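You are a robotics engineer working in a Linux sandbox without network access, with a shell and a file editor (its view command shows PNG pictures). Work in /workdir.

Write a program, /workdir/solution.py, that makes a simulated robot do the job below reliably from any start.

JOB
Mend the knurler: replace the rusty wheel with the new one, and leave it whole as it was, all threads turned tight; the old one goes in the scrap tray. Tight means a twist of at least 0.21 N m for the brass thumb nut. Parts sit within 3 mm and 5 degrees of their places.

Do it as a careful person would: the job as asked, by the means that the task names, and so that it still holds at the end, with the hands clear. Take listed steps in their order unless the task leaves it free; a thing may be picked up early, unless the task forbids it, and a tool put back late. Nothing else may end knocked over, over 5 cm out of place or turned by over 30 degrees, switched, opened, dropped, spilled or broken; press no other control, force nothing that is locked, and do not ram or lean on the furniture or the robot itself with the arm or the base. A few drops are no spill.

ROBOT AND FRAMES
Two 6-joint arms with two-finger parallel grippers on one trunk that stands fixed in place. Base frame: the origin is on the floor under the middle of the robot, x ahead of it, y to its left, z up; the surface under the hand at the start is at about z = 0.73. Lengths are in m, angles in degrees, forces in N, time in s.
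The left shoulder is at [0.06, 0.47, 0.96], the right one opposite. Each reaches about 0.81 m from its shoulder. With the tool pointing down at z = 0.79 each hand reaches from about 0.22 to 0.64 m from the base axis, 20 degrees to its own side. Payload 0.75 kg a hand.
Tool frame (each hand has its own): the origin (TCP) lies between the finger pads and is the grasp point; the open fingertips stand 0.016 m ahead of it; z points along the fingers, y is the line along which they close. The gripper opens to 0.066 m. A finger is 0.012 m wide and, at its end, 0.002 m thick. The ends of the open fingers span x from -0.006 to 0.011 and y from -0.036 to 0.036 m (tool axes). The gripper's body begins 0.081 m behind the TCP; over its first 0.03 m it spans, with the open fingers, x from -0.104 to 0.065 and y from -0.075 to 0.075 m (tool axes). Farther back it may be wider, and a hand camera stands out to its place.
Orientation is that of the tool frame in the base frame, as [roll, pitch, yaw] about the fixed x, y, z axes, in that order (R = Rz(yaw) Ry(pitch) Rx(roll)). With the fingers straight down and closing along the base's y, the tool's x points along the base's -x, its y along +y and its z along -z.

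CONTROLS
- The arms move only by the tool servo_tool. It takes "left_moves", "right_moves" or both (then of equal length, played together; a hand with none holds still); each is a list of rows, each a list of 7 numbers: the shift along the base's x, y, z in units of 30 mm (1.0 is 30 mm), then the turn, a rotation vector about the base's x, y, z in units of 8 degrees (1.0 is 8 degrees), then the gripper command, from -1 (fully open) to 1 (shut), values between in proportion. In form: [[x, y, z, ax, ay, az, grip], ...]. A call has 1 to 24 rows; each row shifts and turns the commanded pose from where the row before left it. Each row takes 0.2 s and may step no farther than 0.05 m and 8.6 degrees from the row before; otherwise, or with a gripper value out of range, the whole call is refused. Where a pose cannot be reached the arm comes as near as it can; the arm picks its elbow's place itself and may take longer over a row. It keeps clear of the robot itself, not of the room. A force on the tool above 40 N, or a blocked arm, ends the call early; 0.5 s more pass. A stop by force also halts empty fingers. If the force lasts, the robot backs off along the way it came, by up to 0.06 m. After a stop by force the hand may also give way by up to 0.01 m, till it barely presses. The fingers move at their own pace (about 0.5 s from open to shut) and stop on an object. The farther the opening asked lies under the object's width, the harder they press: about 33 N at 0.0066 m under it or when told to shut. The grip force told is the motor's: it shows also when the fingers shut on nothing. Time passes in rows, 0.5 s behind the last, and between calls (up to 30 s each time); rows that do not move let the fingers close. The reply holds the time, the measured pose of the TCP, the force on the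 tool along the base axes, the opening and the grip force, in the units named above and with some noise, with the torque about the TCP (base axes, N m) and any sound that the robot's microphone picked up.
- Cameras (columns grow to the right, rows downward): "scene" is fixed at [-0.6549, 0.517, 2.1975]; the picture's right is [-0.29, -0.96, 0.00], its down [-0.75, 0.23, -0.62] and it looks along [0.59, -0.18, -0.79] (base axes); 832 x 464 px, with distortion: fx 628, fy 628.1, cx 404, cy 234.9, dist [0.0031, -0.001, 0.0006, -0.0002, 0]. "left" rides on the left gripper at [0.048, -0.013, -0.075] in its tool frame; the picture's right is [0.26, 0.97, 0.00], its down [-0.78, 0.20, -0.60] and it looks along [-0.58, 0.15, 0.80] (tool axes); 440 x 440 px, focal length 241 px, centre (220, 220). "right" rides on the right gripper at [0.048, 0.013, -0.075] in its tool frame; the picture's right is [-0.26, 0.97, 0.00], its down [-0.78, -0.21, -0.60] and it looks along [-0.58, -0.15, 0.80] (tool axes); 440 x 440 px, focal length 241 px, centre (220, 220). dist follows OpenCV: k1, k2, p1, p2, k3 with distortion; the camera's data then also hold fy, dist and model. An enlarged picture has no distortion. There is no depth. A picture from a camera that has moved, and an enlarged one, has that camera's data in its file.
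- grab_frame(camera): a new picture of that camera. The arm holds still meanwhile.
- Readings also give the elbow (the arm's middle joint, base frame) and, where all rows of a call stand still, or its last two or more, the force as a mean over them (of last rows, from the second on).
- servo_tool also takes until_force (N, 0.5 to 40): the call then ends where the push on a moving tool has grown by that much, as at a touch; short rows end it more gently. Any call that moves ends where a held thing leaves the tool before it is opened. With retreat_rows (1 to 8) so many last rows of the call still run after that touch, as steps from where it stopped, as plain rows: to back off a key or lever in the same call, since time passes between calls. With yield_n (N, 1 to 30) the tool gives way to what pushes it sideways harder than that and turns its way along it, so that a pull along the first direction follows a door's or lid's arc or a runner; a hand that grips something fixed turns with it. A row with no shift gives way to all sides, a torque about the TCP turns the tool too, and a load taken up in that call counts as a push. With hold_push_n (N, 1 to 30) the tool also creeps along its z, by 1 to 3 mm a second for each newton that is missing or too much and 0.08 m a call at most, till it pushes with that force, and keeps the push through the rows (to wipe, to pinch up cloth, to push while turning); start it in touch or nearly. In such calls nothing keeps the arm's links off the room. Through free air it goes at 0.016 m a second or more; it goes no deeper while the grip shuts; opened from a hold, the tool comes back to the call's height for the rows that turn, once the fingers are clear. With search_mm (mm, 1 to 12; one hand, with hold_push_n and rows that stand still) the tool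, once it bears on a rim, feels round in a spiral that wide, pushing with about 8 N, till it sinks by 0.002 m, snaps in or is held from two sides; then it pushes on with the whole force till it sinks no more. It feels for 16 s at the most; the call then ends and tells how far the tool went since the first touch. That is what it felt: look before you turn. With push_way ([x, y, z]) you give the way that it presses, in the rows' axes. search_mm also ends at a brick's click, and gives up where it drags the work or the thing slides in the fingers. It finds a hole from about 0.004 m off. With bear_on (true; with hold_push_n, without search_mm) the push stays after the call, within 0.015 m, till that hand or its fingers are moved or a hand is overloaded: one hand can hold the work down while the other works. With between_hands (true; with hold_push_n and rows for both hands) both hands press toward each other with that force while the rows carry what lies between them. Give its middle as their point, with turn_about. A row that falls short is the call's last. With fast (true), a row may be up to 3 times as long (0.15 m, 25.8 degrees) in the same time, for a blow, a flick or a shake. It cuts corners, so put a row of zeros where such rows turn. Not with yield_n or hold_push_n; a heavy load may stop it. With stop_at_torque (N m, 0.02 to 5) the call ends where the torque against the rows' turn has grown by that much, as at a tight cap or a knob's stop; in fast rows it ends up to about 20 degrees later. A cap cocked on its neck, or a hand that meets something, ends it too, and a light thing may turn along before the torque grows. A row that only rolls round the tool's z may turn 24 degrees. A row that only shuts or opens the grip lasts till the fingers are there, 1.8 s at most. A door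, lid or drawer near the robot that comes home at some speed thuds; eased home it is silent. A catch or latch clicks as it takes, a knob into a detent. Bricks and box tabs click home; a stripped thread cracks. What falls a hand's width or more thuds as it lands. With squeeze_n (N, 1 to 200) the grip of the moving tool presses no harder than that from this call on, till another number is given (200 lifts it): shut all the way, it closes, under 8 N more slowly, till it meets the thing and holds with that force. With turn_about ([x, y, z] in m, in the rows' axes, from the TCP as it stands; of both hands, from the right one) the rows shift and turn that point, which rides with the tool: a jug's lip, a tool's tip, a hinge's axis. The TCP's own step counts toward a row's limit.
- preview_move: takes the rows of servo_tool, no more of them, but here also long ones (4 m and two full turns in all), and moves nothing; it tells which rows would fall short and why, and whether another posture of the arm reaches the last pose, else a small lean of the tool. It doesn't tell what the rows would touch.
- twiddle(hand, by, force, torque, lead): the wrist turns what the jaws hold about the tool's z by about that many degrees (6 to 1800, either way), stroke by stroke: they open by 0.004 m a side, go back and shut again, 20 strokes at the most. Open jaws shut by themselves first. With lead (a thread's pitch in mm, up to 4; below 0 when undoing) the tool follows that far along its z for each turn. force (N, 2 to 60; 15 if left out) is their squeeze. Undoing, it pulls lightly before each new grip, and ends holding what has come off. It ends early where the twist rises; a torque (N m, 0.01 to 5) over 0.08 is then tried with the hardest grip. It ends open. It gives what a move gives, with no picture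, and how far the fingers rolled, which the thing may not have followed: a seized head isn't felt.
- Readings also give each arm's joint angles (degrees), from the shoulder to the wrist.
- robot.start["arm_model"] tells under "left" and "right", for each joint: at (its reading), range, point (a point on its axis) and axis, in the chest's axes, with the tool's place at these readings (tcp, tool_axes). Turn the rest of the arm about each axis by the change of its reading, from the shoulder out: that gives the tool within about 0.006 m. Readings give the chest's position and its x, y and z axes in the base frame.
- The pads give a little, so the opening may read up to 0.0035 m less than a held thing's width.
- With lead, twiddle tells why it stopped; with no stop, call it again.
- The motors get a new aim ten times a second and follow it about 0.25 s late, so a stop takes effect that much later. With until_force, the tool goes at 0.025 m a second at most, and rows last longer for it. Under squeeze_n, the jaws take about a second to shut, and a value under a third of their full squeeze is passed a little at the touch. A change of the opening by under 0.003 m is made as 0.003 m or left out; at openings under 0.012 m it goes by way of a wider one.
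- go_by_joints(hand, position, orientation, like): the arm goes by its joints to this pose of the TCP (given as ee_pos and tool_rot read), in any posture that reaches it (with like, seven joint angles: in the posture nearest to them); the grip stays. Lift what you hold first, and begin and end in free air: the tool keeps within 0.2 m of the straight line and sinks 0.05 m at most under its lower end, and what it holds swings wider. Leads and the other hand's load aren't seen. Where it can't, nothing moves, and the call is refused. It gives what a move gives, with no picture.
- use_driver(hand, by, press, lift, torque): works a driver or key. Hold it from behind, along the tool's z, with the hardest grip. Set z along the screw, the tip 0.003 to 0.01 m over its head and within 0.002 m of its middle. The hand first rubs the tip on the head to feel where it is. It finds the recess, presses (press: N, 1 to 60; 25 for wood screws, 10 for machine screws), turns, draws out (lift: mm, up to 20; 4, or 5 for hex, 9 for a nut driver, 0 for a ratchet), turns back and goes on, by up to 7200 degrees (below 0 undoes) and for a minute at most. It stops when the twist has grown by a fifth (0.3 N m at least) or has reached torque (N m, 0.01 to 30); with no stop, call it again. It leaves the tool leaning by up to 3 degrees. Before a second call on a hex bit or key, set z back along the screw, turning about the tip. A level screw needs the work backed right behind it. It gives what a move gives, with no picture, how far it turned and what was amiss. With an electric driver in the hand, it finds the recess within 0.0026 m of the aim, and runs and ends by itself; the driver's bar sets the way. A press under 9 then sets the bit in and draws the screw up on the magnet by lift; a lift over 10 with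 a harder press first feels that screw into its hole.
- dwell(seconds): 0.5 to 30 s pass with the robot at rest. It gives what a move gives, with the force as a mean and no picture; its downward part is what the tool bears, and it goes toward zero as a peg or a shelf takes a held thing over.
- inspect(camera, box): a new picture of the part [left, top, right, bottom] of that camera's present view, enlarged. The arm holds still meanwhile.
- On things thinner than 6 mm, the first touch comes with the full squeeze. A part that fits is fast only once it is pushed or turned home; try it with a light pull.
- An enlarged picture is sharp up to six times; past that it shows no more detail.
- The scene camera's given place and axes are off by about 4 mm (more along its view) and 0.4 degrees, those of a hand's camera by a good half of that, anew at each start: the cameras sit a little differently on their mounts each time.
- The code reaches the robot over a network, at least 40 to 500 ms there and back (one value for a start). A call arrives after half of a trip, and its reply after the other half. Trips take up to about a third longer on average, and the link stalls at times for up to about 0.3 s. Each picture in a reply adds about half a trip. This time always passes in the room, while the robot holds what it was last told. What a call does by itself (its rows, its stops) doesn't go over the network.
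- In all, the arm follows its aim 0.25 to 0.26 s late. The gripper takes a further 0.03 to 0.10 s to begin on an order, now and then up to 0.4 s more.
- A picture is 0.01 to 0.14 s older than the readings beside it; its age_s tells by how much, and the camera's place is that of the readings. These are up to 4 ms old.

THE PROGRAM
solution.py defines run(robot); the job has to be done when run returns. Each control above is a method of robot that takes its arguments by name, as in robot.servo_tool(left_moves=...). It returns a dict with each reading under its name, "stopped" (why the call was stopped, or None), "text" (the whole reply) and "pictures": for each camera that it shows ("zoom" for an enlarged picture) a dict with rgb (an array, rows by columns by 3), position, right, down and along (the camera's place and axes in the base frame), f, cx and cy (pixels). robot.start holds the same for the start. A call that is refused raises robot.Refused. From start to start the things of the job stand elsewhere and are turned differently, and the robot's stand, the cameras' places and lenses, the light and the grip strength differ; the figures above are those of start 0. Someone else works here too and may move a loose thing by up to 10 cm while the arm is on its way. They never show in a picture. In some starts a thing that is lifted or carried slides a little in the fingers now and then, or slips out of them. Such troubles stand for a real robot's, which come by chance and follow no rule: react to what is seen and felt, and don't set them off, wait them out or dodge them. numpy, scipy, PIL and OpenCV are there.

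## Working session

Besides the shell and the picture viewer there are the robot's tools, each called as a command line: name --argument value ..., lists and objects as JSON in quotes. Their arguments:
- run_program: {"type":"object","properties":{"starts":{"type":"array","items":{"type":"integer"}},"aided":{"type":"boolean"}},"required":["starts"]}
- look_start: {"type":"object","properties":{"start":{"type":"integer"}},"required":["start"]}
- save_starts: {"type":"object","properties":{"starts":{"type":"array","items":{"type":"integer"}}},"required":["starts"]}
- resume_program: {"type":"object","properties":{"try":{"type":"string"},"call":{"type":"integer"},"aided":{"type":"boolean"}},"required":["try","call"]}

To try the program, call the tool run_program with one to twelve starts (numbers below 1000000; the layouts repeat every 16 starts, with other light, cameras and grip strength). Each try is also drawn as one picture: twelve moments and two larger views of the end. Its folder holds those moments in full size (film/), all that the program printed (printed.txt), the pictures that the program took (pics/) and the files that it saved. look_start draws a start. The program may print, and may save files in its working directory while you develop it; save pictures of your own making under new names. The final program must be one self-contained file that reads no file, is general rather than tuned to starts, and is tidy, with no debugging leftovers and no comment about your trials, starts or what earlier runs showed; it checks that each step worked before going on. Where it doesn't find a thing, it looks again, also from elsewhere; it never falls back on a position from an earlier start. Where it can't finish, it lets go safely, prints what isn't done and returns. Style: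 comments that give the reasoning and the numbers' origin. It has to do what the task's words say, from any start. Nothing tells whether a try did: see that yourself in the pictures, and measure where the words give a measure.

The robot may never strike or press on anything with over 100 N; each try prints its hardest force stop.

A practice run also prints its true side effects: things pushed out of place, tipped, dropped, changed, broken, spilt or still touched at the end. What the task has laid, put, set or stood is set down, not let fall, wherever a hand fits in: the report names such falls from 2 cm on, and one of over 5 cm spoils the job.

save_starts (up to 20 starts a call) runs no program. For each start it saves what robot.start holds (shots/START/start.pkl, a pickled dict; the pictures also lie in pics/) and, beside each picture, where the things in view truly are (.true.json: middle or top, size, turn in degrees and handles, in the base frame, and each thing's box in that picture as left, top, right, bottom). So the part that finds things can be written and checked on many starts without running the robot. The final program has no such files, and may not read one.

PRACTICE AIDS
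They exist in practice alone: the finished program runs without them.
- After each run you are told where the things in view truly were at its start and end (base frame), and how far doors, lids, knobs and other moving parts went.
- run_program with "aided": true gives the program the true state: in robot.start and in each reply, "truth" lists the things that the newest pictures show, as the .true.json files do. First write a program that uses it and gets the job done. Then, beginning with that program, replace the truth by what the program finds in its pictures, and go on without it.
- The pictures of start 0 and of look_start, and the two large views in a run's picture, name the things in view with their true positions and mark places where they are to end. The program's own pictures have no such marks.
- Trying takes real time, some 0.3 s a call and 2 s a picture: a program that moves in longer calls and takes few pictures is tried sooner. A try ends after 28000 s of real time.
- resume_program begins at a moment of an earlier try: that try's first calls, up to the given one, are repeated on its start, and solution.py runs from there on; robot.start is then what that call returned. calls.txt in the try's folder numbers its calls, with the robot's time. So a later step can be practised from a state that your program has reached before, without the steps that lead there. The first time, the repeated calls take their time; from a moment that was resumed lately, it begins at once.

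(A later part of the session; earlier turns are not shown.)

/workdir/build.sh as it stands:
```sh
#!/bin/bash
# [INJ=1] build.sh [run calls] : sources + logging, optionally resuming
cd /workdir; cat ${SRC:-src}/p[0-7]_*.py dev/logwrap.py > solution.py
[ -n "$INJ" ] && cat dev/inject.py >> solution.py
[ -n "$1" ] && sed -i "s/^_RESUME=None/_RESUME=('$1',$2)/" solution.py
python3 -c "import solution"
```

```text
truly, parts that move: sample box right side turns from 90 (shut) to 0 (open) degrees: 0 at the start, 0 to 0 on the way, 0 at the end; sample box right front ear turns from 90 (shut) to 0 (open) degrees: -0 at the start, -0 to -0 on the way, -0 at the end; sample box right back ear turns from 90 (shut) to 0 (open) degrees: 0 at the start, 0 to 0 on the way, 0 at the end; sample box right lid wing turns from 90 (shut) to 0 (open) degrees: 0 at the start, 0 to 0 on the way, 0 at the end; sample box front wall turns from 90 (shut) to 0 (open) degrees: -0 at the start, -0 to -0 on the way, -0 at the end; sample box wall top turns from 90 (shut) to 0 (open) degrees: -0 at the start, -0 to -0 on the way, -0 at the end; sample box inner wall turns from 90 (shut) to 0 (open) degrees: 0 at the start, 0 to 0 on the way, 0 at the end; sample box left front ear turns from 90 (shut) to 0 (open) degrees: -0 at the start, -0 to -0 on the way, -0 at the end
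Trying again: the bridge no longer lies as it did

start 404: the program ran to its end; ended at 243 s after 131 calls; force stops 0; side effects: none; picture: runs/044_start404/film.png
truly, at the start (base frame, m): new wheel middle [0.367, 0.175, 0.741], turned -91.0 degrees; yellow bridge middle [0.377, -0.015, 0.786], turned -90.0 degrees; brass thumb nut middle [0.377, 0.043, 0.799], turned -90.0 degrees; brass thumb nut middle [0.377, -0.073, 0.799], turned -90.0 degrees; rusty wheel middle [0.377, -0.015, 0.769], turned -90.0 degrees; scrap tray top [0.338, -0.191, 0.734], turned 60.0 degrees; scrap tray middle [0.338, -0.191, 0.745], turned -120.0 degrees; leaflet middle [0.625, 0.0, 0.863], turned -94.0 degrees; stirrers middle [0.262, 0.29, 0.738], turned -6.0 degrees; red plug middle [0.445, -0.458, 0.737], turned 180.0 degrees; black lids middle [0.387, 0.29, 0.738], turned -90.0 degrees; blue plug middle [0.405, -0.494, 0.737], turned 180.0 degrees; yellow plug middle [0.525, -0.458, 0.737], turned 180.0 degrees; black plug middle [0.485, -0.494, 0.737], turned 180.0 degrees; sample box right front ear middle [0.256, 0.38, 0.731], turned to -0.0 degrees (shut 90.0, open 0.0); sample box right side middle [0.358, 0.38, 0.731], turned to 0.0 degrees (shut 90.0, open 0.0)
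truly, at the end (base frame, m): 
truly, parts that move: sample box right front ear turns from 90 (shut) to 0 (open) degrees: -0 at the start, -0 to -0 on the way, -0 at the end; sample box right side turns from 90 (shut) to 0 (open) degrees: 0 at the start, 0 to 0 on the way, 0 at the end; sample box front wall turns from 90 (shut) to 0 (open) degrees: -0 at the start, -0 to -0 on the way, -0 at the end; sample box wall top turns from 90 (shut) to 0 (open) degrees: -0 at the start, -0 to -0 on the way, -0 at the end; sample box inner wall turns from 90 (shut) to 0 (open) degrees: 0 at the start, 0 to 0 on the way, 0 at the end; sample box right back ear turns from 90 (shut) to 0 (open) degrees: 0 at the start, 0 to 0 on the way, 0 at the end
Trying again: the left hand was stopped: stopped in row 9 (left hand): the held thing left the tool; the commanded pose is now the measured one
Trying again: the right hand was stopped: stopped in row 1 (right hand): the held thing left the tool; the commanded pose is now the measured one
Stopped: there is no way to move the bridge. Not done: lift off the bridge, lay the rusty wheel in the tray, put in the new wheel, put back the bridge, screw on the first thumb nut, screw on the second thumb nut.

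start 405: the program ran to its end; ended at 567 s after 326 calls; force stops 8, the hardest at 40 N; side effects: none; picture: runs/044_start405/film.png
truly, at the start (base frame, m): new wheel middle [0.383, 0.004, 0.741], turned -108.0 degrees; yellow bridge middle [0.419, 0.115, 0.786], turned -45.0 degrees; brass thumb nut middle [0.378, 0.156, 0.799], turned -45.0 degrees; brass thumb nut middle [0.46, 0.074, 0.799], turned -45.0 degrees; rusty wheel middle [0.419, 0.115, 0.769], turned -45.0 degrees; scrap tray top [0.546, -0.032, 0.734], turned 126.0 degrees; black lids middle [0.21, 0.337, 0.738], turned -45.0 degrees; scrap tray middle [0.546, -0.032, 0.745], turned -54.0 degrees; leaflet middle [0.628, 0.3, 0.863], turned -49.0 degrees; sample box right side middle [0.126, 0.381, 0.731], turned to 0.0 degrees (shut 90.0, open 0.0); sample box right back ear middle [0.197, 0.451, 0.731], turned to 0.0 degrees (shut 90.0, open 0.0); sample box right lid wing middle [0.259, 0.528, 0.731], turned to 0.0 degrees (shut 90.0, open 0.0)
truly, at the end (base frame, m): bronze bush middle [0.419, 0.115, 0.751], turned -45.0 degrees; new wheel middle [0.322, 0.004, 0.741], turned -82.0 degrees; yellow bridge middle [0.492, 0.223, 0.735], turned -45.0 degrees; brass thumb nut middle [0.312, 0.221, 0.738], turned -90.0 degrees; brass thumb nut middle [0.381, 0.273, 0.738], turned -74.0 degrees; rusty wheel middle [0.552, -0.035, 0.745], turned -49.0 degrees; scrap tray top [0.546, -0.032, 0.734], turned 126.0 degrees; sample box right back ear middle [0.197, 0.451, 0.731], turned to 0.0 degrees (shut 90.0, open 0.0); black lids middle [0.21, 0.337, 0.738], turned -45.0 degrees; sample box right lid wing middle [0.259, 0.528, 0.731], turned to 0.0 degrees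 (shut 90.0, open 0.0); sample box right side middle [0.126, 0.381, 0.731], turned to 0.0 degrees (shut 90.0, open 0.0); sample box back wall middle [0.112, 0.536, 0.731], turned to -0.0 degrees (shut 90.0, open 0.0); sample box lid middle [0.179, 0.604, 0.731], turned to 0.0 degrees (shut 90.0, open 0.0); leaflet middle [0.628, 0.3, 0.863], turned -49.0 degrees
truly, parts that move: sample box right side turns from 90 (shut) to 0 (open) degrees: 0 at the start, 0 to 0 on the way, 0 at the end; sample box right back ear turns from 90 (shut) to 0 (open) degrees: 0 at the start, 0 to 0 on the way, 0 at the end; sample box right lid wing turns from 90 (shut) to 0 (open) degrees: 0 at the start, 0 to 0 on the way, 0 at the end; sample box back wall turns from 90 (shut) to 0 (open) degrees: -0 at the start, -0 to -0 on the way, -0 at the end; sample box lid turns from 90 (shut) to 0 (open) degrees: 0 at the start, 0 to 0 on the way, 0 at the end; sample box lid flap turns from 90 (shut) to 0 (open) degrees: 0 at the start, 0 to 0 on the way, 0 at the end
Trying again: the left hand was stopped: stopped in row 4 (left hand): the held thing left the tool; the commanded pose is now the measured one
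Trying again: the left hand was stopped: stopped in row 3 (left hand): the force on the tool passed its limit at 40 N (the readings are from after the stop); the commanded pose is now the measured one
Trying again: the left hand was stopped: stopped in row 3 (left hand): the force on the tool passed its limit at 40 N (the readings are from after the stop); the commanded pose is now the measured one
Trying again: the left hand was stopped: stopped in row 3 (left hand): the force on the tool passed its limit at 40 N (the readings are from after the stop); the commanded pose is now the measured one
Trying again: the left hand was stopped: stopped in row 3 (left hand): the force on the tool passed its limit at 40 N (the readings are from after the stop); the commanded pose is now the measured one
Trying again: the left hand was stopped: stopped in row 3 (left hand): the force on the tool passed its limit at 40 N (the readings are from after the stop); the commanded pose is now the measured one
Trying again: the left hand was stopped: stopped in row 3 (left hand): the force on the tool passed its limit at 40 N (the readings are from after the stop); the commanded pose is now the measured one
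Trying again: the left hand was stopped: stopped in row 2 (left hand): the force on the tool passed its limit at 40 N (the readings are from after the stop); the commanded pose is now the measured one
Trying again: the left hand was stopped: stopped in row 3 (left hand): the force on the tool passed its limit at 40 N (the readings are from after the stop); the commanded pose is now the measured one
Stopped: too much went wrong with the new wheel. Not done: put in the new wheel, put back the bridge, screw on the first thumb nut, screw on the second thumb nut.

start 407: the program ran to its end; ended at 634 s after 306 calls; force stops 0; side effects: none; picture: runs/044_start407/film.png
truly, at the start (base frame, m): new wheel middle [0.324, -0.062, 0.741], turned 52.0 degrees; yellow bridge middle [0.477, -0.115, 0.786], turned -90.0 degrees; brass thumb nut middle [0.477, -0.057, 0.799], turned -90.0 degrees; brass thumb nut middle [0.477, -0.173, 0.799], turned -90.0 degrees; rusty wheel middle [0.477, -0.115, 0.769], turned -90.0 degrees; scrap tray top [0.482, -0.286, 0.734], turned 91.0 degrees; stirrers middle [0.362, 0.19, 0.738], turned -6.0 degrees; black lids middle [0.487, 0.19, 0.738], turned -90.0 degrees; sample box right front ear middle [0.356, 0.28, 0.731], turned to -0.0 degrees (shut 90.0, open 0.0); scrap tray middle [0.482, -0.286, 0.745], turned -89.0 degrees; sample box right side middle [0.458, 0.28, 0.731], turned to 0.0 degrees (shut 90.0, open 0.0); leaflet middle [0.706, -0.048, 0.863], turned -90.0 degrees; red plug middle [0.545, -0.558, 0.737], turned 180.0 degrees; sample box right back ear middle [0.558, 0.28, 0.731], turned to 0.0 degrees (shut 90.0, open 0.0); blue plug middle [0.505, -0.594, 0.737], turned 180.0 degrees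; black plug middle [0.585, -0.594, 0.737], turned 180.0 degrees
truly, at the end (base frame, m): new wheel middle [0.477, -0.115, 0.769], turned 58.0 degrees; yellow bridge middle [0.477, -0.115, 0.786], turned -90.0 degrees; brass thumb nut middle [0.477, -0.057, 0.799], turned -77.0 degrees; brass thumb nut middle [0.477, -0.173, 0.799], turned -28.0 degrees; rusty wheel middle [0.483, -0.284, 0.745], turned -45.0 degrees; scrap tray top [0.483, -0.286, 0.734], turned 91.0 degrees; sample box inner wall middle [0.305, 0.4, 0.731], turned to 0.0 degrees (shut 90.0, open 0.0); sample box wall top middle [0.331, 0.4, 0.731], turned to -0.0 degrees (shut 90.0, open 0.0); sample box front wall middle [0.358, 0.4, 0.731], turned to -0.0 degrees (shut 90.0, open 0.0); sample box left front ear middle [0.356, 0.52, 0.731], turned to -0.0 degrees (shut 90.0, open 0.0); sample box right front ear middle [0.356, 0.28, 0.731], turned to -0.0 degrees (shut 90.0, open 0.0); sample box middle [0.458, 0.4, 0.731], turned -90.0 degrees; white lids middle [0.367, 0.61, 0.738], turned -90.0 degrees; sample box left side middle [0.458, 0.52, 0.731], turned to 0.0 degrees (shut 90.0, open 0.0); sample box right side middle [0.458, 0.28, 0.731], turned to 0.0 degrees (shut 90.0, open 0.0); stirrers middle [0.362, 0.19, 0.738], turned -6.0 degrees
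truly, parts that move: sample box right front ear turns from 90 (shut) to 0 (open) degrees: -0 at the start, -0 to -0 on the way, -0 at the end; sample box right side turns from 90 (shut) to 0 (open) degrees: 0 at the start, 0 to 0 on the way, 0 at the end; sample box right back ear turns from 90 (shut) to 0 (open) degrees: 0 at the start, 0 to 0 on the way, 0 at the end; sample box inner wall turns from 90 (shut) to 0 (open) degrees: 0 at the start, 0 to 0 on the way, 0 at the end; sample box wall top turns from 90 (shut) to 0 (open) degrees: -0 at the start, -0 to -0 on the way, -0 at the end; sample box front wall turns from 90 (shut) to 0 (open) degrees: -0 at the start, -0 to -0 on the way, -0 at the end; sample box left front ear turns from 90 (shut) to 0 (open) degrees: -0 at the start, -0 to -0 on the way, -0 at the end; sample box left side turns from 90 (shut) to 0 (open) degrees: 0 at the start, 0 to 0 on the way, 0 at the end

start 408: the program ran to its end; ended at 614 s after 314 calls; force stops 0; side effects: none; picture: runs/044_start408/film.png
truly, at the start (base frame, m): new wheel middle [0.267, 0.181, 0.741], turned -37.0 degrees; yellow bridge middle [0.377, 0.085, 0.786], turned -90.0 degrees; brass thumb nut middle [0.377, 0.143, 0.799], turned -90.0 degrees; brass thumb nut middle [0.377, 0.027, 0.799], turned -90.0 degrees; rusty wheel middle [0.377, 0.085, 0.769], turned -90.0 degrees; scrap tray top [0.32, -0.097, 0.734], turned 71.0 degrees; scrap tray middle [0.32, -0.097, 0.745], turned -109.0 degrees; leaflet middle [0.618, 0.122, 0.863], turned -100.0 degrees; black lids middle [0.387, 0.39, 0.738], turned -90.0 degrees; stirrers middle [0.262, 0.39, 0.738], turned -6.0 degrees; sample box right side middle [0.358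, 0.48, 0.731], turned to 0.0 degrees (shut 90.0, open 0.0); sample box right back ear middle [0.458, 0.48, 0.731], turned to 0.0 degrees (shut 90.0, open 0.0); sample box right front ear middle [0.256, 0.48, 0.731], turned to -0.0 degrees (shut 90.0, open 0.0)
truly, at the end (base frame, m): new wheel middle [0.377, 0.085, 0.769], turned 10.0 degrees; yellow bridge middle [0.377, 0.085, 0.786], turned -90.0 degrees; brass thumb nut middle [0.377, 0.143, 0.799], turned -128.0 degrees; brass thumb nut middle [0.377, 0.027, 0.799], turned -120.0 degrees; rusty wheel middle [0.325, -0.104, 0.745], turned -121.0 degrees; scrap tray top [0.32, -0.097, 0.734], turned 71.0 degrees; stirrers middle [0.262, 0.39, 0.738], turned -6.0 degrees; sample box right front ear middle [0.256, 0.48, 0.731], turned to -0.0 degrees (shut 90.0, open 0.0); sample box right side middle [0.358, 0.48, 0.731], turned to 0.0 degrees (shut 90.0, open 0.0); blue plug middle [0.405, -0.394, 0.737], turned 180.0 degrees; red plug middle [0.445, -0.358, 0.737], turned 180.0 degrees; sample box front wall middle [0.258, 0.6, 0.731], turned to -0.0 degrees (shut 90.0, open 0.0); sample box right back ear middle [0.458, 0.48, 0.731], turned to 0.0 degrees (shut 90.0, open 0.0); sample box wall top middle [0.231, 0.6, 0.731], turned to -0.0 degrees (shut 90.0, open 0.0); black plug middle [0.485, -0.394, 0.737], turned 180.0 degrees; sample box inner wall middle [0.205, 0.6, 0.731], turned to 0.0 degrees (shut 90.0, open 0.0)
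truly, parts that move: sample box right side turns from 90 (shut) to 0 (open) degrees: 0 at the start, 0 to 0 on the way, 0 at the end; sample box right back ear turns from 90 (shut) to 0 (open) degrees: 0 at the start, 0 to 0 on the way, 0 at the end; sample box right front ear turns from 90 (shut) to 0 (open) degrees: -0 at the start, -0 to -0 on the way, -0 at the end; sample box front wall turns from 90 (shut) to 0 (open) degrees: -0 at the start, -0 to -0 on the way, -0 at the end; sample box wall top turns from 90 (shut) to 0 (open) degrees: -0 at the start, -0 to -0 on the way, -0 at the end; sample box inner wall turns from 90 (shut) to 0 (open) degrees: 0 at the start, 0 to 0 on the way, 0 at the end; sample box right lid wing turns from 90 (shut) to 0 (open) degrees: 0 at the start, 0 to 0 on the way, 0 at the end; sample box back wall turns from 90 (shut) to 0 (open) degrees: -0 at the start, -0 to -0 on the way, -0 at the end
Trying again: the place for the rusty wheel is out of reach

start 410: the program ran to its end; ended at 727 s after 408 calls; force stops 0; side effects: none; picture: runs/044_start410/film.png
truly, at the start (base frame, m): new wheel middle [0.361, 0.036, 0.741], turned 169.0 degrees; yellow bridge middle [0.477, 0.085, 0.786], turned -90.0 degrees; brass thumb nut middle [0.477, 0.143, 0.799], turned -90.0 degrees; brass thumb nut middle [0.477, 0.027, 0.799], turned -90.0 degrees; rusty wheel middle [0.477, 0.085, 0.769], turned -90.0 degrees; scrap tray top [0.515, -0.063, 0.734], turned 107.0 degrees; stirrers middle [0.362, 0.39, 0.738], turned -6.0 degrees; black lids middle [0.487, 0.39, 0.738], turned -90.0 degrees; sample box right front ear middle [0.356, 0.48, 0.731], turned to -0.0 degrees (shut 90.0, open 0.0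); sample box right side middle [0.458, 0.48, 0.731], turned to 0.0 degrees (shut 90.0, open 0.0); scrap tray middle [0.515, -0.063, 0.745], turned -73.0 degrees; sample box right back ear middle [0.558, 0.48, 0.731], turned to 0.0 degrees (shut 90.0, open 0.0); leaflet middle [0.746, 0.066, 0.863], turned -98.0 degrees
truly, at the end (base frame, m): new wheel middle [0.477, 0.085, 0.769], turned 179.0 degrees; yellow bridge middle [0.477, 0.085, 0.786], turned -90.0 degrees; brass thumb nut middle [0.477, 0.143, 0.799], turned -174.0 degrees; brass thumb nut middle [0.477, 0.027, 0.799], turned 141.0 degrees; rusty wheel middle [0.517, -0.057, 0.745], turned -89.0 degrees; scrap tray top [0.515, -0.063, 0.734], turned 107.0 degrees; stirrers middle [0.362, 0.39, 0.738], turned -6.0 degrees; sample box right side middle [0.458, 0.48, 0.731], turned to 0.0 degrees (shut 90.0, open 0.0); black lids middle [0.487, 0.39, 0.738], turned -90.0 degrees; sample box inner wall middle [0.305, 0.6, 0.731], turned to 0.0 degrees (shut 90.0, open 0.0); sample box front wall middle [0.358, 0.6, 0.731], turned to -0.0 degrees (shut 90.0, open 0.0); blue plug middle [0.505, -0.394, 0.737], turned 180.0 degrees; sample box middle [0.458, 0.6, 0.731], turned -90.0 degrees; red plug middle [0.545, -0.358, 0.737], turned 180.0 degrees; sample box right back ear middle [0.558, 0.48, 0.731], turned to 0.0 degrees (shut 90.0, open 0.0); black plug middle [0.585, -0.394, 0.737], turned 180.0 degrees
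truly, parts that move: sample box right front ear turns from 90 (shut) to 0 (open) degrees: -0 at the start, -0 to -0 on the way, -0 at the end; sample box right side turns from 90 (shut) to 0 (open) degrees: 0 at the start, 0 to 0 on the way, 0 at the end; sample box right back ear turns from 90 (shut) to 0 (open) degrees: 0 at the start, 0 to 0 on the way, 0 at the end; sample box inner wall turns from 90 (shut) to 0 (open) degrees: 0 at the start, 0 to 0 on the way, 0 at the end; sample box wall top turns from 90 (shut) to 0 (open) degrees: -0 at the start, -0 to -0 on the way, -0 at the end; sample box front wall turns from 90 (shut) to 0 (open) degrees: -0 at the start, -0 to -0 on the way, -0 at the end; sample box right lid wing turns from 90 (shut) to 0 (open) degrees: 0 at the start, 0 to 0 on the way, 0 at the end
Trying again: the left hand was stopped: stopped in row 5 (left hand): the held thing left the tool; the commanded pose is now the measured one

start 413: the program ran to its end; ended at 723 s after 334 calls; force stops 0; side effects: none; picture: runs/044_start413/film.png
truly, at the start (base frame, m): new wheel middle [0.453, 0.098, 0.741], turned -112.0 degrees; yellow bridge middle [0.427, -0.065, 0.786], turned -90.0 degrees; brass thumb nut middle [0.427, -0.007, 0.799], turned -90.0 degrees; brass thumb nut middle [0.427, -0.123, 0.799], turned -90.0 degrees; rusty wheel middle [0.427, -0.065, 0.769], turned -90.0 degrees; scrap tray top [0.434, -0.211, 0.734], turned -88.0 degrees; scrap tray middle [0.434, -0.211, 0.745], turned 92.0 degrees; stirrers middle [0.312, 0.24, 0.738], turned -6.0 degrees; black lids middle [0.437, 0.24, 0.738], turned -90.0 degrees; leaflet middle [0.683, -0.046, 0.863], turned -86.0 degrees; sample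 box right front ear middle [0.306, 0.33, 0.731], turned to -0.0 degrees (shut 90.0, open 0.0); sample box right side middle [0.408, 0.33, 0.731], turned to 0.0 degrees (shut 90.0, open 0.0); red plug middle [0.495, -0.508, 0.737], turned 180.0 degrees; sample box right back ear middle [0.508, 0.33, 0.731], turned to 0.0 degrees (shut 90.0, open 0.0); blue plug middle [0.455, -0.544, 0.737], turned 180.0 degrees; yellow plug middle [0.575, -0.508, 0.737], turned 180.0 degrees
truly, at the end (base frame, m): bronze bush middle [0.427, -0.065, 0.751], turned -90.0 degrees; new wheel middle [0.427, -0.065, 0.769], turned -53.0 degrees; yellow bridge middle [0.427, -0.065, 0.786], turned -90.0 degrees; brass thumb nut middle [0.427, -0.007, 0.799], turned -54.0 degrees; brass thumb nut middle [0.427, -0.123, 0.799], turned -43.0 degrees; rusty wheel middle [0.441, -0.209, 0.745], turned -44.0 degrees; scrap tray top [0.434, -0.211, 0.734], turned -88.0 degrees; sample box wall top middle [0.281, 0.45, 0.731], turned to -0.0 degrees (shut 90.0, open 0.0); sample box inner wall middle [0.255, 0.45, 0.731], turned to 0.0 degrees (shut 90.0, open 0.0); sample box front wall middle [0.308, 0.45, 0.731], turned to -0.0 degrees (shut 90.0, open 0.0); sample box right front ear middle [0.306, 0.33, 0.731], turned to -0.0 degrees (shut 90.0, open 0.0); sample box middle [0.408, 0.45, 0.731], turned -90.0 degrees; sample box right side middle [0.408, 0.33, 0.731], turned to 0.0 degrees (shut 90.0, open 0.0); stirrers middle [0.312, 0.24, 0.738], turned -6.0 degrees; sample box left front ear middle [0.306, 0.57, 0.731], turned to -0.0 degrees (shut 90.0, open 0.0); sample box left side middle [0.408, 0.57, 0.731], turned to 0.0 degrees (shut 90.0, open 0.0)
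truly, parts that move: sample box right front ear turns from 90 (shut) to 0 (open) degrees: -0 at the start, -0 to -0 on the way, -0 at the end; sample box right side turns from 90 (shut) to 0 (open) degrees: 0 at the start, 0 to 0 on the way, 0 at the end; sample box right back ear turns from 90 (shut) to 0 (open) degrees: 0 at the start, 0 to 0 on the way, 0 at the end; sample box inner wall turns from 90 (shut) to 0 (open) degrees: 0 at the start, 0 to 0 on the way, 0 at the end; sample box front wall turns from 90 (shut) to 0 (open) degrees: -0 at the start, -0 to -0 on the way, -0 at the end; sample box left front ear turns from 90 (shut) to 0 (open) degrees: -0 at the start, -0 to -0 on the way, -0 at the end; sample box left side turns from 90 (shut) to 0 (open) degrees: 0 at the start, 0 to 0 on the way, 0 at the end; sample box wall top turns from 90 (shut) to 0 (open) degrees: -0 at the start, -0 to -0 on the way, -0 at the end
Trying again: the new wheel no longer lies as it did

start 414: the program ran to its end; ended at 618 s after 354 calls; force stops 0; side effects: none; picture: runs/044_start414/film.png
truly, at the start (base frame, m): new wheel middle [0.5, 0.023, 0.741], turned -63.0 degrees; yellow bridge middle [0.427, 0.035, 0.786], turned -90.0 degrees; brass thumb nut middle [0.427, 0.093, 0.799], turned -90.0 degrees; brass thumb nut middle [0.427, -0.023, 0.799], turned -90.0 degrees; rusty wheel middle [0.427, 0.035, 0.769], turned -90.0 degrees; scrap tray top [0.43, -0.135, 0.734], turned 81.0 degrees; scrap tray middle [0.43, -0.135, 0.745], turned -99.0 degrees; leaflet middle [0.657, 0.021, 0.863], turned -94.0 degrees; stirrers middle [0.312, 0.34, 0.738], turned -6.0 degrees; red plug middle [0.495, -0.408, 0.737], turned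 180.0 degrees
truly, at the end (base frame, m): new wheel middle [0.427, 0.035, 0.769], turned -107.0 degrees; yellow bridge middle [0.427, 0.035, 0.786], turned -90.0 degrees; brass thumb nut middle [0.427, 0.093, 0.799], turned -166.0 degrees; brass thumb nut middle [0.427, -0.023, 0.799], turned -64.0 degrees; rusty wheel middle [0.431, -0.135, 0.745], turned -93.0 degrees; scrap tray top [0.43, -0.134, 0.734], turned 81.0 degrees; stirrers middle [0.312, 0.34, 0.738], turned -6.0 degrees; sample box right front ear middle [0.306, 0.43, 0.731], turned to -0.0 degrees (shut 90.0, open 0.0); sample box right side middle [0.408, 0.43, 0.731], turned to 0.0 degrees (shut 90.0, open 0.0); sample box wall top middle [0.281, 0.55, 0.731], turned to -0.0 degrees (shut 90.0, open 0.0); sample box inner wall middle [0.255, 0.55, 0.731], turned to 0.0 degrees (shut 90.0, open 0.0); sample box front wall middle [0.308, 0.55, 0.731], turned to -0.0 degrees (shut 90.0, open 0.0); black lids middle [0.437, 0.34, 0.738], turned -90.0 degrees; blue plug middle [0.455, -0.444, 0.737], turned 180.0 degrees; sample box middle [0.408, 0.55, 0.731], turned -90.0 degrees; red plug middle [0.495, -0.408, 0.737], turned 180.0 degrees
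truly, parts that move: sample box right front ear turns from 90 (shut) to 0 (open) degrees: -0 at the start, -0 to -0 on the way, -0 at the end; sample box right side turns from 90 (shut) to 0 (open) degrees: 0 at the start, 0 to 0 on the way, 0 at the end; sample box wall top turns from 90 (shut) to 0 (open) degrees: -0 at the start, -0 to -0 on the way, -0 at the end; sample box inner wall turns from 90 (shut) to 0 (open) degrees: 0 at the start, 0 to 0 on the way, 0 at the end; sample box front wall turns from 90 (shut) to 0 (open) degrees: -0 at the start, -0 to -0 on the way, -0 at the end; sample box back wall turns from 90 (shut) to 0 (open) degrees: -0 at the start, -0 to -0 on the way, -0 at the end; sample box left side turns from 90 (shut) to 0 (open) degrees: 0 at the start, 0 to 0 on the way, 0 at the end; sample box right back ear turns from 90 (shut) to 0 (open) degrees: 0 at the start, 0 to 0 on the way, 0 at the end
Trying again: the left hand was stopped: stopped in row 4 (left hand): the held thing left the tool; the commanded pose is now the measured one
Trying again: a thumb nut no longer lies as it did

start 415: the program ran to its end; ended at 291 s after 206 calls; force stops 0; side effects: none; picture: runs/044_start415/film.png
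truly, at the start (base frame, m): bronze bush middle [0.427, 0.035, 0.751], turned -90.0 degrees; new wheel middle [0.345, 0.153, 0.741], turned 38.0 degrees; yellow bridge middle [0.427, 0.035, 0.786], turned -90.0 degrees; brass thumb nut middle [0.427, 0.093, 0.799], turned -90.0 degrees; brass thumb nut middle [0.427, -0.023, 0.799], turned -90.0 degrees; rusty wheel middle [0.427, 0.035, 0.769], turned -90.0 degrees; scrap tray top [0.389, -0.131, 0.734], turned 99.0 degrees; leaflet middle [0.582, 0.144, 0.863], turned -90.0 degrees; stirrers middle [0.312, 0.34, 0.738], turned -6.0 degrees; scrap tray middle [0.389, -0.131, 0.745], turned -81.0 degrees; black lids middle [0.437, 0.34, 0.738], turned -90.0 degrees; sample box right front ear middle [0.306, 0.43, 0.731], turned to -0.0 degrees (shut 90.0, open 0.0); sample box right side middle [0.408, 0.43, 0.731], turned to 0.0 degrees (shut 90.0, open 0.0)
truly, at the end (base frame, m): bronze bush middle [0.427, 0.035, 0.751], turned -90.0 degrees; new wheel middle [0.345, 0.153, 0.741], turned 38.0 degrees; yellow bridge middle [0.427, 0.035, 0.786], turned -90.0 degrees; brass thumb nut middle [0.427, 0.093, 0.799], turned -90.0 degrees; brass thumb nut middle [0.476, -0.015, 0.746], turned -74.0 degrees; rusty wheel middle [0.427, 0.035, 0.769], turned -90.0 degrees; scrap tray top [0.389, -0.131, 0.734], turned 99.0 degrees; stirrers middle [0.312, 0.34, 0.738], turned -6.0 degrees; sample box right front ear middle [0.306, 0.43, 0.731], turned to -0.0 degrees (shut 90.0, open 0.0); sample box right side middle [0.408, 0.43, 0.731], turned to 0.0 degrees (shut 90.0, open 0.0); sample box inner wall middle [0.255, 0.55, 0.731], turned to 0.0 degrees (shut 90.0, open 0.0); sample box wall top middle [0.281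, 0.55, 0.731], turned to -0.0 degrees (shut 90.0, open 0.0); sample box front wall middle [0.308, 0.55, 0.731], turned to -0.0 degrees (shut 90.0, open 0.0); black lids middle [0.437, 0.34, 0.738], turned -90.0 degrees; blue plug middle [0.455, -0.444, 0.737], turned 180.0 degrees; sample box middle [0.408, 0.55, 0.731], turned -90.0 degrees
truly, parts that move: sample box right front ear turns from 90 (shut) to 0 (open) degrees: -0 at the start, -0 to -0 on the way, -0 at the end; sample box right side turns from 90 (shut) to 0 (open) degrees: 0 at the start, 0 to 0 on the way, 0 at the end; sample box wall top turns from 90 (shut) to 0 (open) degrees: -0 at the start, -0 to -0 on the way, -0 at the end; sample box inner wall turns from 90 (shut) to 0 (open) degrees: 0 at the start, 0 to 0 on the way, 0 at the end; sample box front wall turns from 90 (shut) to 0 (open) degrees: -0 at the start, -0 to -0 on the way, -0 at the end; sample box right back ear turns from 90 (shut) to 0 (open) degrees: 0 at the start, 0 to 0 on the way, 0 at the end
Trying again: the right hand was stopped: stopped in row 1 (right hand): the held thing left the tool; the commanded pose is now the measured one
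Trying again: the fingers missed a thumb nut
Trying again: a thumb nut no longer lies as it did
Stopped: a thumb nut was not found. Not done: take off the first thumb nut, take off the second thumb nut, lift off the bridge, lay the rusty wheel in the tray, put in the new wheel, put back the bridge, screw on the first thumb nut, screw on the second thumb nut.
```

View /workdir/runs/044_start404/film.png

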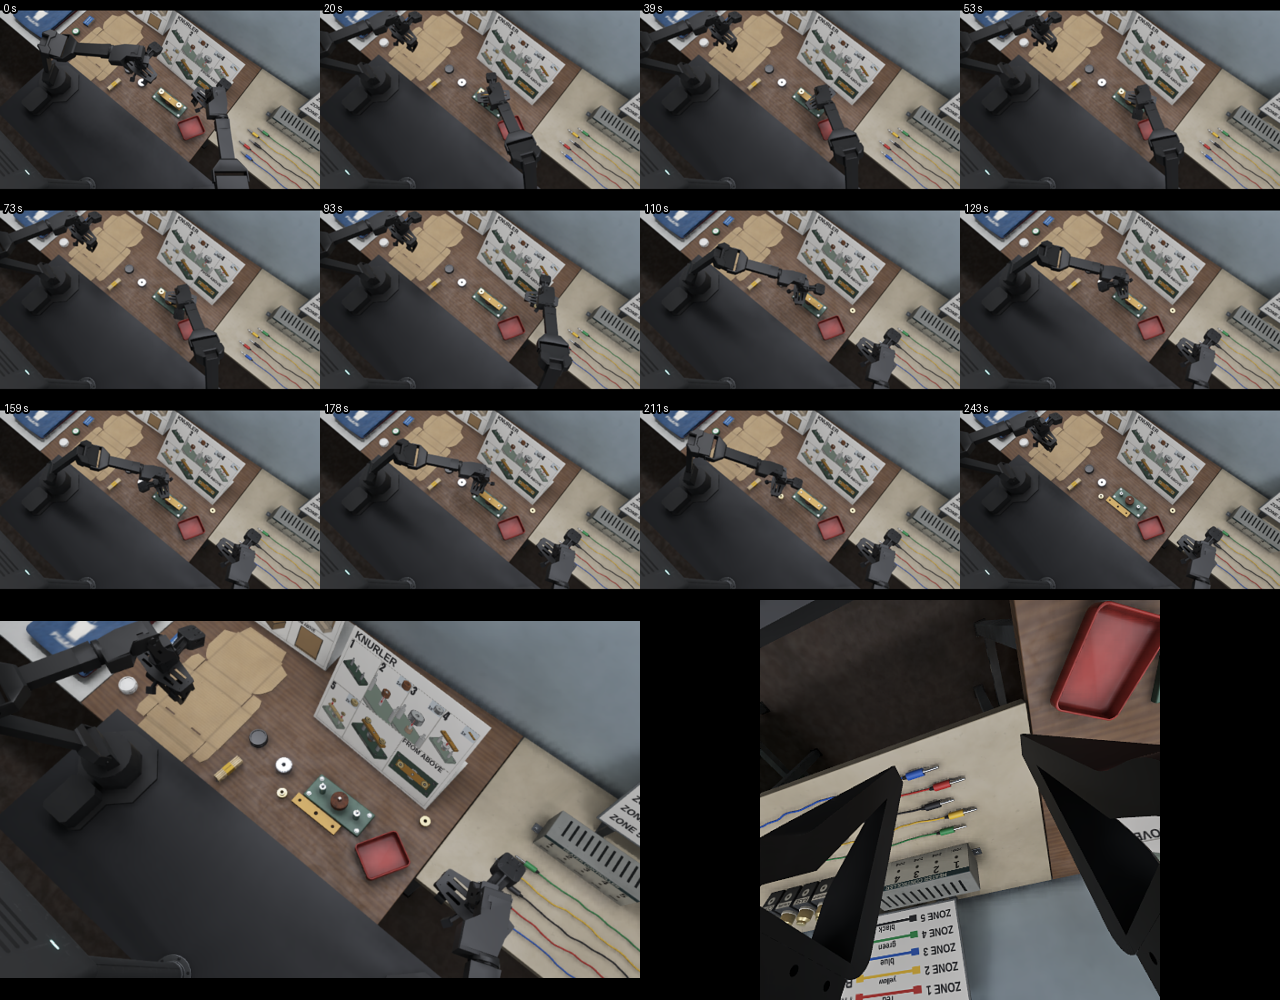

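```bash
cd /workdir && ./build.sh && ls runs/044_start404/pics | tail -12
```

```text
133_left.json
133_left.png
134_zoom.json
134_zoom.png
143_zoom.json
143_zoom.png
156_right.json
156_right.png
157_zoom.json
157_zoom.png
158_zoom.json
158_zoom.png
```

run_program --starts '[404,405,415]'

```text
start 404: the program ran to its end; ended at 636 s after 355 calls; force stops 1, the hardest at 40 N; side effects: none; picture: runs/045_start404/film.png
truly, at the start (base frame, m): new wheel middle [0.367, 0.175, 0.741], turned -91.0 degrees; yellow bridge middle [0.377, -0.015, 0.786], turned -90.0 degrees; brass thumb nut middle [0.377, 0.043, 0.799], turned -90.0 degrees; brass thumb nut middle [0.377, -0.073, 0.799], turned -90.0 degrees; rusty wheel middle [0.377, -0.015, 0.769], turned -90.0 degrees; scrap tray top [0.338, -0.191, 0.734], turned 60.0 degrees; scrap tray middle [0.338, -0.191, 0.745], turned -120.0 degrees; leaflet middle [0.625, 0.0, 0.863], turned -94.0 degrees; stirrers middle [0.262, 0.29, 0.738], turned -6.0 degrees; red plug middle [0.445, -0.458, 0.737], turned 180.0 degrees; black lids middle [0.387, 0.29, 0.738], turned -90.0 degrees; blue plug middle [0.405, -0.494, 0.737], turned 180.0 degrees; yellow plug middle [0.525, -0.458, 0.737], turned 180.0 degrees; black plug middle [0.485, -0.494, 0.737], turned 180.0 degrees; sample box right front ear middle [0.256, 0.38, 0.731], turned to -0.0 degrees (shut 90.0, open 0.0); sample box right side middle [0.358, 0.38, 0.731], turned to 0.0 degrees (shut 90.0, open 0.0)
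truly, at the end (base frame, m): new wheel middle [0.377, -0.015, 0.769], turned -106.0 degrees; yellow bridge middle [0.377, -0.015, 0.786], turned -90.0 degrees; brass thumb nut middle [0.377, 0.043, 0.799], turned -117.0 degrees; brass thumb nut middle [0.377, -0.073, 0.799], turned -72.0 degrees; rusty wheel middle [0.339, -0.198, 0.745], turned -90.0 degrees; scrap tray top [0.338, -0.191, 0.734], turned 60.0 degrees; sample box right front ear middle [0.256, 0.38, 0.731], turned to -0.0 degrees (shut 90.0, open 0.0); stirrers middle [0.262, 0.29, 0.738], turned -6.0 degrees; sample box right side middle [0.358, 0.38, 0.731], turned to 0.0 degrees (shut 90.0, open 0.0); sample box front wall middle [0.258, 0.5, 0.731], turned to -0.0 degrees (shut 90.0, open 0.0); sample box wall top middle [0.231, 0.5, 0.731], turned to -0.0 degrees (shut 90.0, open 0.0); sample box inner wall middle [0.205, 0.5, 0.731], turned to 0.0 degrees (shut 90.0, open 0.0); sample box middle [0.358, 0.5, 0.731], turned -90.0 degrees; black lids middle [0.387, 0.29, 0.738], turned -90.0 degrees; blue plug middle [0.405, -0.494, 0.737], turned 180.0 degrees; red plug middle [0.445, -0.458, 0.737], turned 180.0 degrees
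truly, parts that move: sample box right front ear turns from 90 (shut) to 0 (open) degrees: -0 at the start, -0 to -0 on the way, -0 at the end; sample box right side turns from 90 (shut) to 0 (open) degrees: 0 at the start, 0 to 0 on the way, 0 at the end; sample box front wall turns from 90 (shut) to 0 (open) degrees: -0 at the start, -0 to -0 on the way, -0 at the end; sample box wall top turns from 90 (shut) to 0 (open) degrees: -0 at the start, -0 to -0 on the way, -0 at the end; sample box inner wall turns from 90 (shut) to 0 (open) degrees: 0 at the start, 0 to 0 on the way, 0 at the end; sample box right back ear turns from 90 (shut) to 0 (open) degrees: 0 at the start, 0 to 0 on the way, 0 at the end; sample box right lid wing turns from 90 (shut) to 0 (open) degrees: 0 at the start, 0 to 0 on the way, 0 at the end
Trying again: the left hand was stopped: stopped in row 3 (left hand): the force on the tool passed its limit at 40 N (the readings are from after the stop); the commanded pose is now the measured one

start 405: the program ran to its end; ended at 546 s after 319 calls; force stops 0; side effects: none; picture: runs/045_start405/film.png
truly, at the start (base frame, m): new wheel middle [0.383, 0.004, 0.741], turned -108.0 degrees; yellow bridge middle [0.419, 0.115, 0.786], turned -45.0 degrees; brass thumb nut middle [0.378, 0.156, 0.799], turned -45.0 degrees; brass thumb nut middle [0.46, 0.074, 0.799], turned -45.0 degrees; rusty wheel middle [0.419, 0.115, 0.769], turned -45.0 degrees; scrap tray top [0.546, -0.032, 0.734], turned 126.0 degrees; black lids middle [0.21, 0.337, 0.738], turned -45.0 degrees; scrap tray middle [0.546, -0.032, 0.745], turned -54.0 degrees; leaflet middle [0.628, 0.3, 0.863], turned -49.0 degrees; sample box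 right side middle [0.126, 0.381, 0.731], turned to 0.0 degrees (shut 90.0, open 0.0); sample box right back ear middle [0.197, 0.451, 0.731], turned to 0.0 degrees (shut 90.0, open 0.0); sample box right lid wing middle [0.259, 0.528, 0.731], turned to 0.0 degrees (shut 90.0, open 0.0)
truly, at the end (base frame, m): new wheel middle [0.419, 0.114, 0.769], turned -47.0 degrees; yellow bridge middle [0.419, 0.114, 0.786], turned -45.0 degrees; brass thumb nut middle [0.378, 0.156, 0.799], turned -43.0 degrees; brass thumb nut middle [0.46, 0.074, 0.799], turned -24.0 degrees; rusty wheel middle [0.544, -0.033, 0.745], turned -30.0 degrees; scrap tray top [0.546, -0.032, 0.734], turned 126.0 degrees; black lids middle [0.21, 0.337, 0.738], turned -45.0 degrees; sample box right back ear middle [0.197, 0.451, 0.731], turned to 0.0 degrees (shut 90.0, open 0.0); sample box right lid wing middle [0.259, 0.528, 0.731], turned to 0.0 degrees (shut 90.0, open 0.0); sample box right side middle [0.126, 0.381, 0.731], turned to 0.0 degrees (shut 90.0, open 0.0); sample box back wall middle [0.112, 0.536, 0.731], turned to -0.0 degrees (shut 90.0, open 0.0); sample box lid middle [0.179, 0.604, 0.731], turned to 0.0 degrees (shut 90.0, open 0.0); leaflet middle [0.628, 0.3, 0.863], turned -49.0 degrees
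truly, parts that move: sample box right side turns from 90 (shut) to 0 (open) degrees: 0 at the start, 0 to 0 on the way, 0 at the end; sample box right back ear turns from 90 (shut) to 0 (open) degrees: 0 at the start, 0 to 0 on the way, 0 at the end; sample box right lid wing turns from 90 (shut) to 0 (open) degrees: 0 at the start, 0 to 0 on the way, 0 at the end; sample box back wall turns from 90 (shut) to 0 (open) degrees: -0 at the start, -0 to -0 on the way, -0 at the end; sample box lid turns from 90 (shut) to 0 (open) degrees: 0 at the start, 0 to 0 on the way, 0 at the end
Trying again: the bridge has left the fingers

start 415: the program ran to its end; ended at 663 s after 315 calls; force stops 0; side effects: none; picture: runs/045_start415/film.png
truly, at the start (base frame, m): bronze bush middle [0.427, 0.035, 0.751], turned -90.0 degrees; new wheel middle [0.345, 0.153, 0.741], turned 38.0 degrees; yellow bridge middle [0.427, 0.035, 0.786], turned -90.0 degrees; brass thumb nut middle [0.427, 0.093, 0.799], turned -90.0 degrees; brass thumb nut middle [0.427, -0.023, 0.799], turned -90.0 degrees; rusty wheel middle [0.427, 0.035, 0.769], turned -90.0 degrees; scrap tray top [0.389, -0.131, 0.734], turned 99.0 degrees; leaflet middle [0.582, 0.144, 0.863], turned -90.0 degrees; stirrers middle [0.312, 0.34, 0.738], turned -6.0 degrees; scrap tray middle [0.389, -0.131, 0.745], turned -81.0 degrees; black lids middle [0.437, 0.34, 0.738], turned -90.0 degrees; sample box right front ear middle [0.306, 0.43, 0.731], turned to -0.0 degrees (shut 90.0, open 0.0); sample box right side middle [0.408, 0.43, 0.731], turned to 0.0 degrees (shut 90.0, open 0.0)
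truly, at the end (base frame, m): bronze bush middle [0.427, 0.035, 0.751], turned -90.0 degrees; new wheel middle [0.427, 0.035, 0.769], turned -7.0 degrees; yellow bridge middle [0.427, 0.035, 0.786], turned -90.0 degrees; brass thumb nut middle [0.427, 0.093, 0.799], turned -140.0 degrees; brass thumb nut middle [0.427, -0.023, 0.799], turned -53.0 degrees; rusty wheel middle [0.387, -0.132, 0.745], turned 2.0 degrees; scrap tray top [0.389, -0.131, 0.734], turned 99.0 degrees; sample box right front ear middle [0.306, 0.43, 0.731], turned to -0.0 degrees (shut 90.0, open 0.0); stirrers middle [0.312, 0.34, 0.738], turned -6.0 degrees; sample box right side middle [0.408, 0.43, 0.731], turned to 0.0 degrees (shut 90.0, open 0.0); sample box wall top middle [0.281, 0.55, 0.731], turned to -0.0 degrees (shut 90.0, open 0.0); sample box front wall middle [0.308, 0.55, 0.731], turned to -0.0 degrees (shut 90.0, open 0.0); black lids middle [0.437, 0.34, 0.738], turned -90.0 degrees; blue plug middle [0.455, -0.444, 0.737], turned 180.0 degrees; sample box middle [0.408, 0.55, 0.731], turned -90.0 degrees; red plug middle [0.495, -0.408, 0.737], turned 180.0 degrees
truly, parts that move: sample box right front ear turns from 90 (shut) to 0 (open) degrees: -0 at the start, -0 to -0 on the way, -0 at the end; sample box right side turns from 90 (shut) to 0 (open) degrees: 0 at the start, 0 to 0 on the way, 0 at the end; sample box wall top turns from 90 (shut) to 0 (open) degrees: -0 at the start, -0 to -0 on the way, -0 at the end; sample box inner wall turns from 90 (shut) to 0 (open) degrees: 0 at the start, 0 to 0 on the way, 0 at the end; sample box front wall turns from 90 (shut) to 0 (open) degrees: -0 at the start, -0 to -0 on the way, -0 at the end; sample box right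 back ear turns from 90 (shut) to 0 (open) degrees: 0 at the start, 0 to 0 on the way, 0 at the end; sample box left front ear turns from 90 (shut) to 0 (open) degrees: -0 at the start, -0 to -0 on the way, -0 at the end; sample box right lid wing turns from 90 (shut) to 0 (open) degrees: 0 at the start, 0 to 0 on the way, 0 at the end
```

```bash
cd /workdir && head -5 runs/044_start405/calls.txt; wc -l runs/044_start405/calls.txt; ls runs/044_start405 runs/044_start405/pics | head -30; cat runs/044_start405/pics/$(ls runs/044_start405/pics | grep json | tail -1); grep -n "SETBACK" runs/045_start40*/notes.txt | cut -c1-200
```

```text
1 1.5 s go_by_joints
2 3.3 s go_by_joints
3 5.5 s servo_tool
4 5.5 s grab_frame
5 5.6 s inspect
326 runs/044_start405/calls.txt
runs/044_start405:
calls.txt
film
film.png
pics
printed.txt
solution.py

runs/044_start405/pics:
000_left.json
000_left.png
000_right.json
000_right.png
000_scene.json
000_scene.png
005_left.json
005_left.png
006_zoom.json
006_zoom.png
007_zoom.json
007_zoom.png
008_left.json
008_left.png
010_left.json
010_left.png
011_zoom.json
011_zoom.png
012_zoom.json
012_zoom.png
015_left.json
{"position": [0.293, 0.051, 0.8684], "right": [0.6678, 0.7393, 0.0863], "down": [0.5443, -0.5641, 0.6208], "along": [0.5077, -0.3675, -0.7791], "f": 649.5, "cx": 337.4, "cy": 480.5, "age_s": 0.037}runs/045_start404/notes.txt:139:[279] SETBACK the left hand was stopped: stopped in row 3 (left hand): the force on the tool passed its limit at 40 N (the readings are from after the stop); the comman
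runs/045_start405/notes.txt:56:[99] SETBACK the bridge has left the fingers
```

resume_program --try "044_start415" --call 0

```text
refused: call: 1 to 206 in that try
```

```bash
cd /workdir && ./build.sh 045_start415 1 && grep -n "^_RESUME" solution.py
```

```text
1835:_RESUME=('045_start415',1)
```

resume_program --try "044_start415" --call 1

```text
start 415: the program ran to its end; ended at 709 s after 351 calls; force stops 0; side effects: none; picture: runs/046_start415/film.png
truly, at the start (base frame, m): bronze bush middle [0.427, 0.035, 0.751], turned -90.0 degrees; new wheel middle [0.345, 0.153, 0.741], turned 38.0 degrees; yellow bridge middle [0.427, 0.035, 0.786], turned -90.0 degrees; brass thumb nut middle [0.427, 0.093, 0.799], turned -90.0 degrees; brass thumb nut middle [0.427, -0.023, 0.799], turned -90.0 degrees; rusty wheel middle [0.427, 0.035, 0.769], turned -90.0 degrees; scrap tray top [0.389, -0.131, 0.734], turned 99.0 degrees; leaflet middle [0.582, 0.144, 0.863], turned -90.0 degrees; stirrers middle [0.312, 0.34, 0.738], turned -6.0 degrees; scrap tray middle [0.389, -0.131, 0.745], turned -81.0 degrees; black lids middle [0.437, 0.34, 0.738], turned -90.0 degrees; sample box right front ear middle [0.306, 0.43, 0.731], turned to -0.0 degrees (shut 90.0, open 0.0); sample box right side middle [0.408, 0.43, 0.731], turned to 0.0 degrees (shut 90.0, open 0.0)
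truly, at the end (base frame, m): bronze bush middle [0.427, 0.035, 0.751], turned -90.0 degrees; new wheel middle [0.427, 0.035, 0.769], turned 7.0 degrees; yellow bridge middle [0.427, 0.035, 0.786], turned -90.0 degrees; brass thumb nut middle [0.427, 0.093, 0.799], turned -144.0 degrees; brass thumb nut middle [0.427, -0.023, 0.799], turned -85.0 degrees; rusty wheel middle [0.393, -0.13, 0.745], turned -58.0 degrees; scrap tray top [0.39, -0.131, 0.734], turned 99.0 degrees; stirrers middle [0.312, 0.34, 0.738], turned -6.0 degrees; sample box right front ear middle [0.306, 0.43, 0.731], turned to -0.0 degrees (shut 90.0, open 0.0); sample box right side middle [0.408, 0.43, 0.731], turned to 0.0 degrees (shut 90.0, open 0.0); sample box wall top middle [0.281, 0.55, 0.731], turned to -0.0 degrees (shut 90.0, open 0.0); sample box front wall middle [0.308, 0.55, 0.731], turned to -0.0 degrees (shut 90.0, open 0.0); black lids middle [0.437, 0.34, 0.738], turned -90.0 degrees; blue plug middle [0.455, -0.444, 0.737], turned 180.0 degrees; sample box middle [0.408, 0.55, 0.731], turned -90.0 degrees; red plug middle [0.495, -0.408, 0.737], turned 180.0 degrees
truly, parts that move: sample box right front ear turns from 90 (shut) to 0 (open) degrees: -0 at the start, -0 to -0 on the way, -0 at the end; sample box right side turns from 90 (shut) to 0 (open) degrees: 0 at the start, 0 to 0 on the way, 0 at the end; sample box wall top turns from 90 (shut) to 0 (open) degrees: -0 at the start, -0 to -0 on the way, -0 at the end; sample box inner wall turns from 90 (shut) to 0 (open) degrees: 0 at the start, 0 to 0 on the way, 0 at the end; sample box front wall turns from 90 (shut) to 0 (open) degrees: -0 at the start, -0 to -0 on the way, -0 at the end; sample box right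 back ear turns from 90 (shut) to 0 (open) degrees: 0 at the start, 0 to 0 on the way, 0 at the end; sample box left front ear turns from 90 (shut) to 0 (open) degrees: -0 at the start, -0 to -0 on the way, -0 at the end; sample box right lid wing turns from 90 (shut) to 0 (open) degrees: 0 at the start, 0 to 0 on the way, 0 at the end
Trying again: the right hand was stopped: stopped in row 6 (right hand): the held thing left the tool; the commanded pose is now the measured one
Trying again: a thumb nut no longer lies as it did
```

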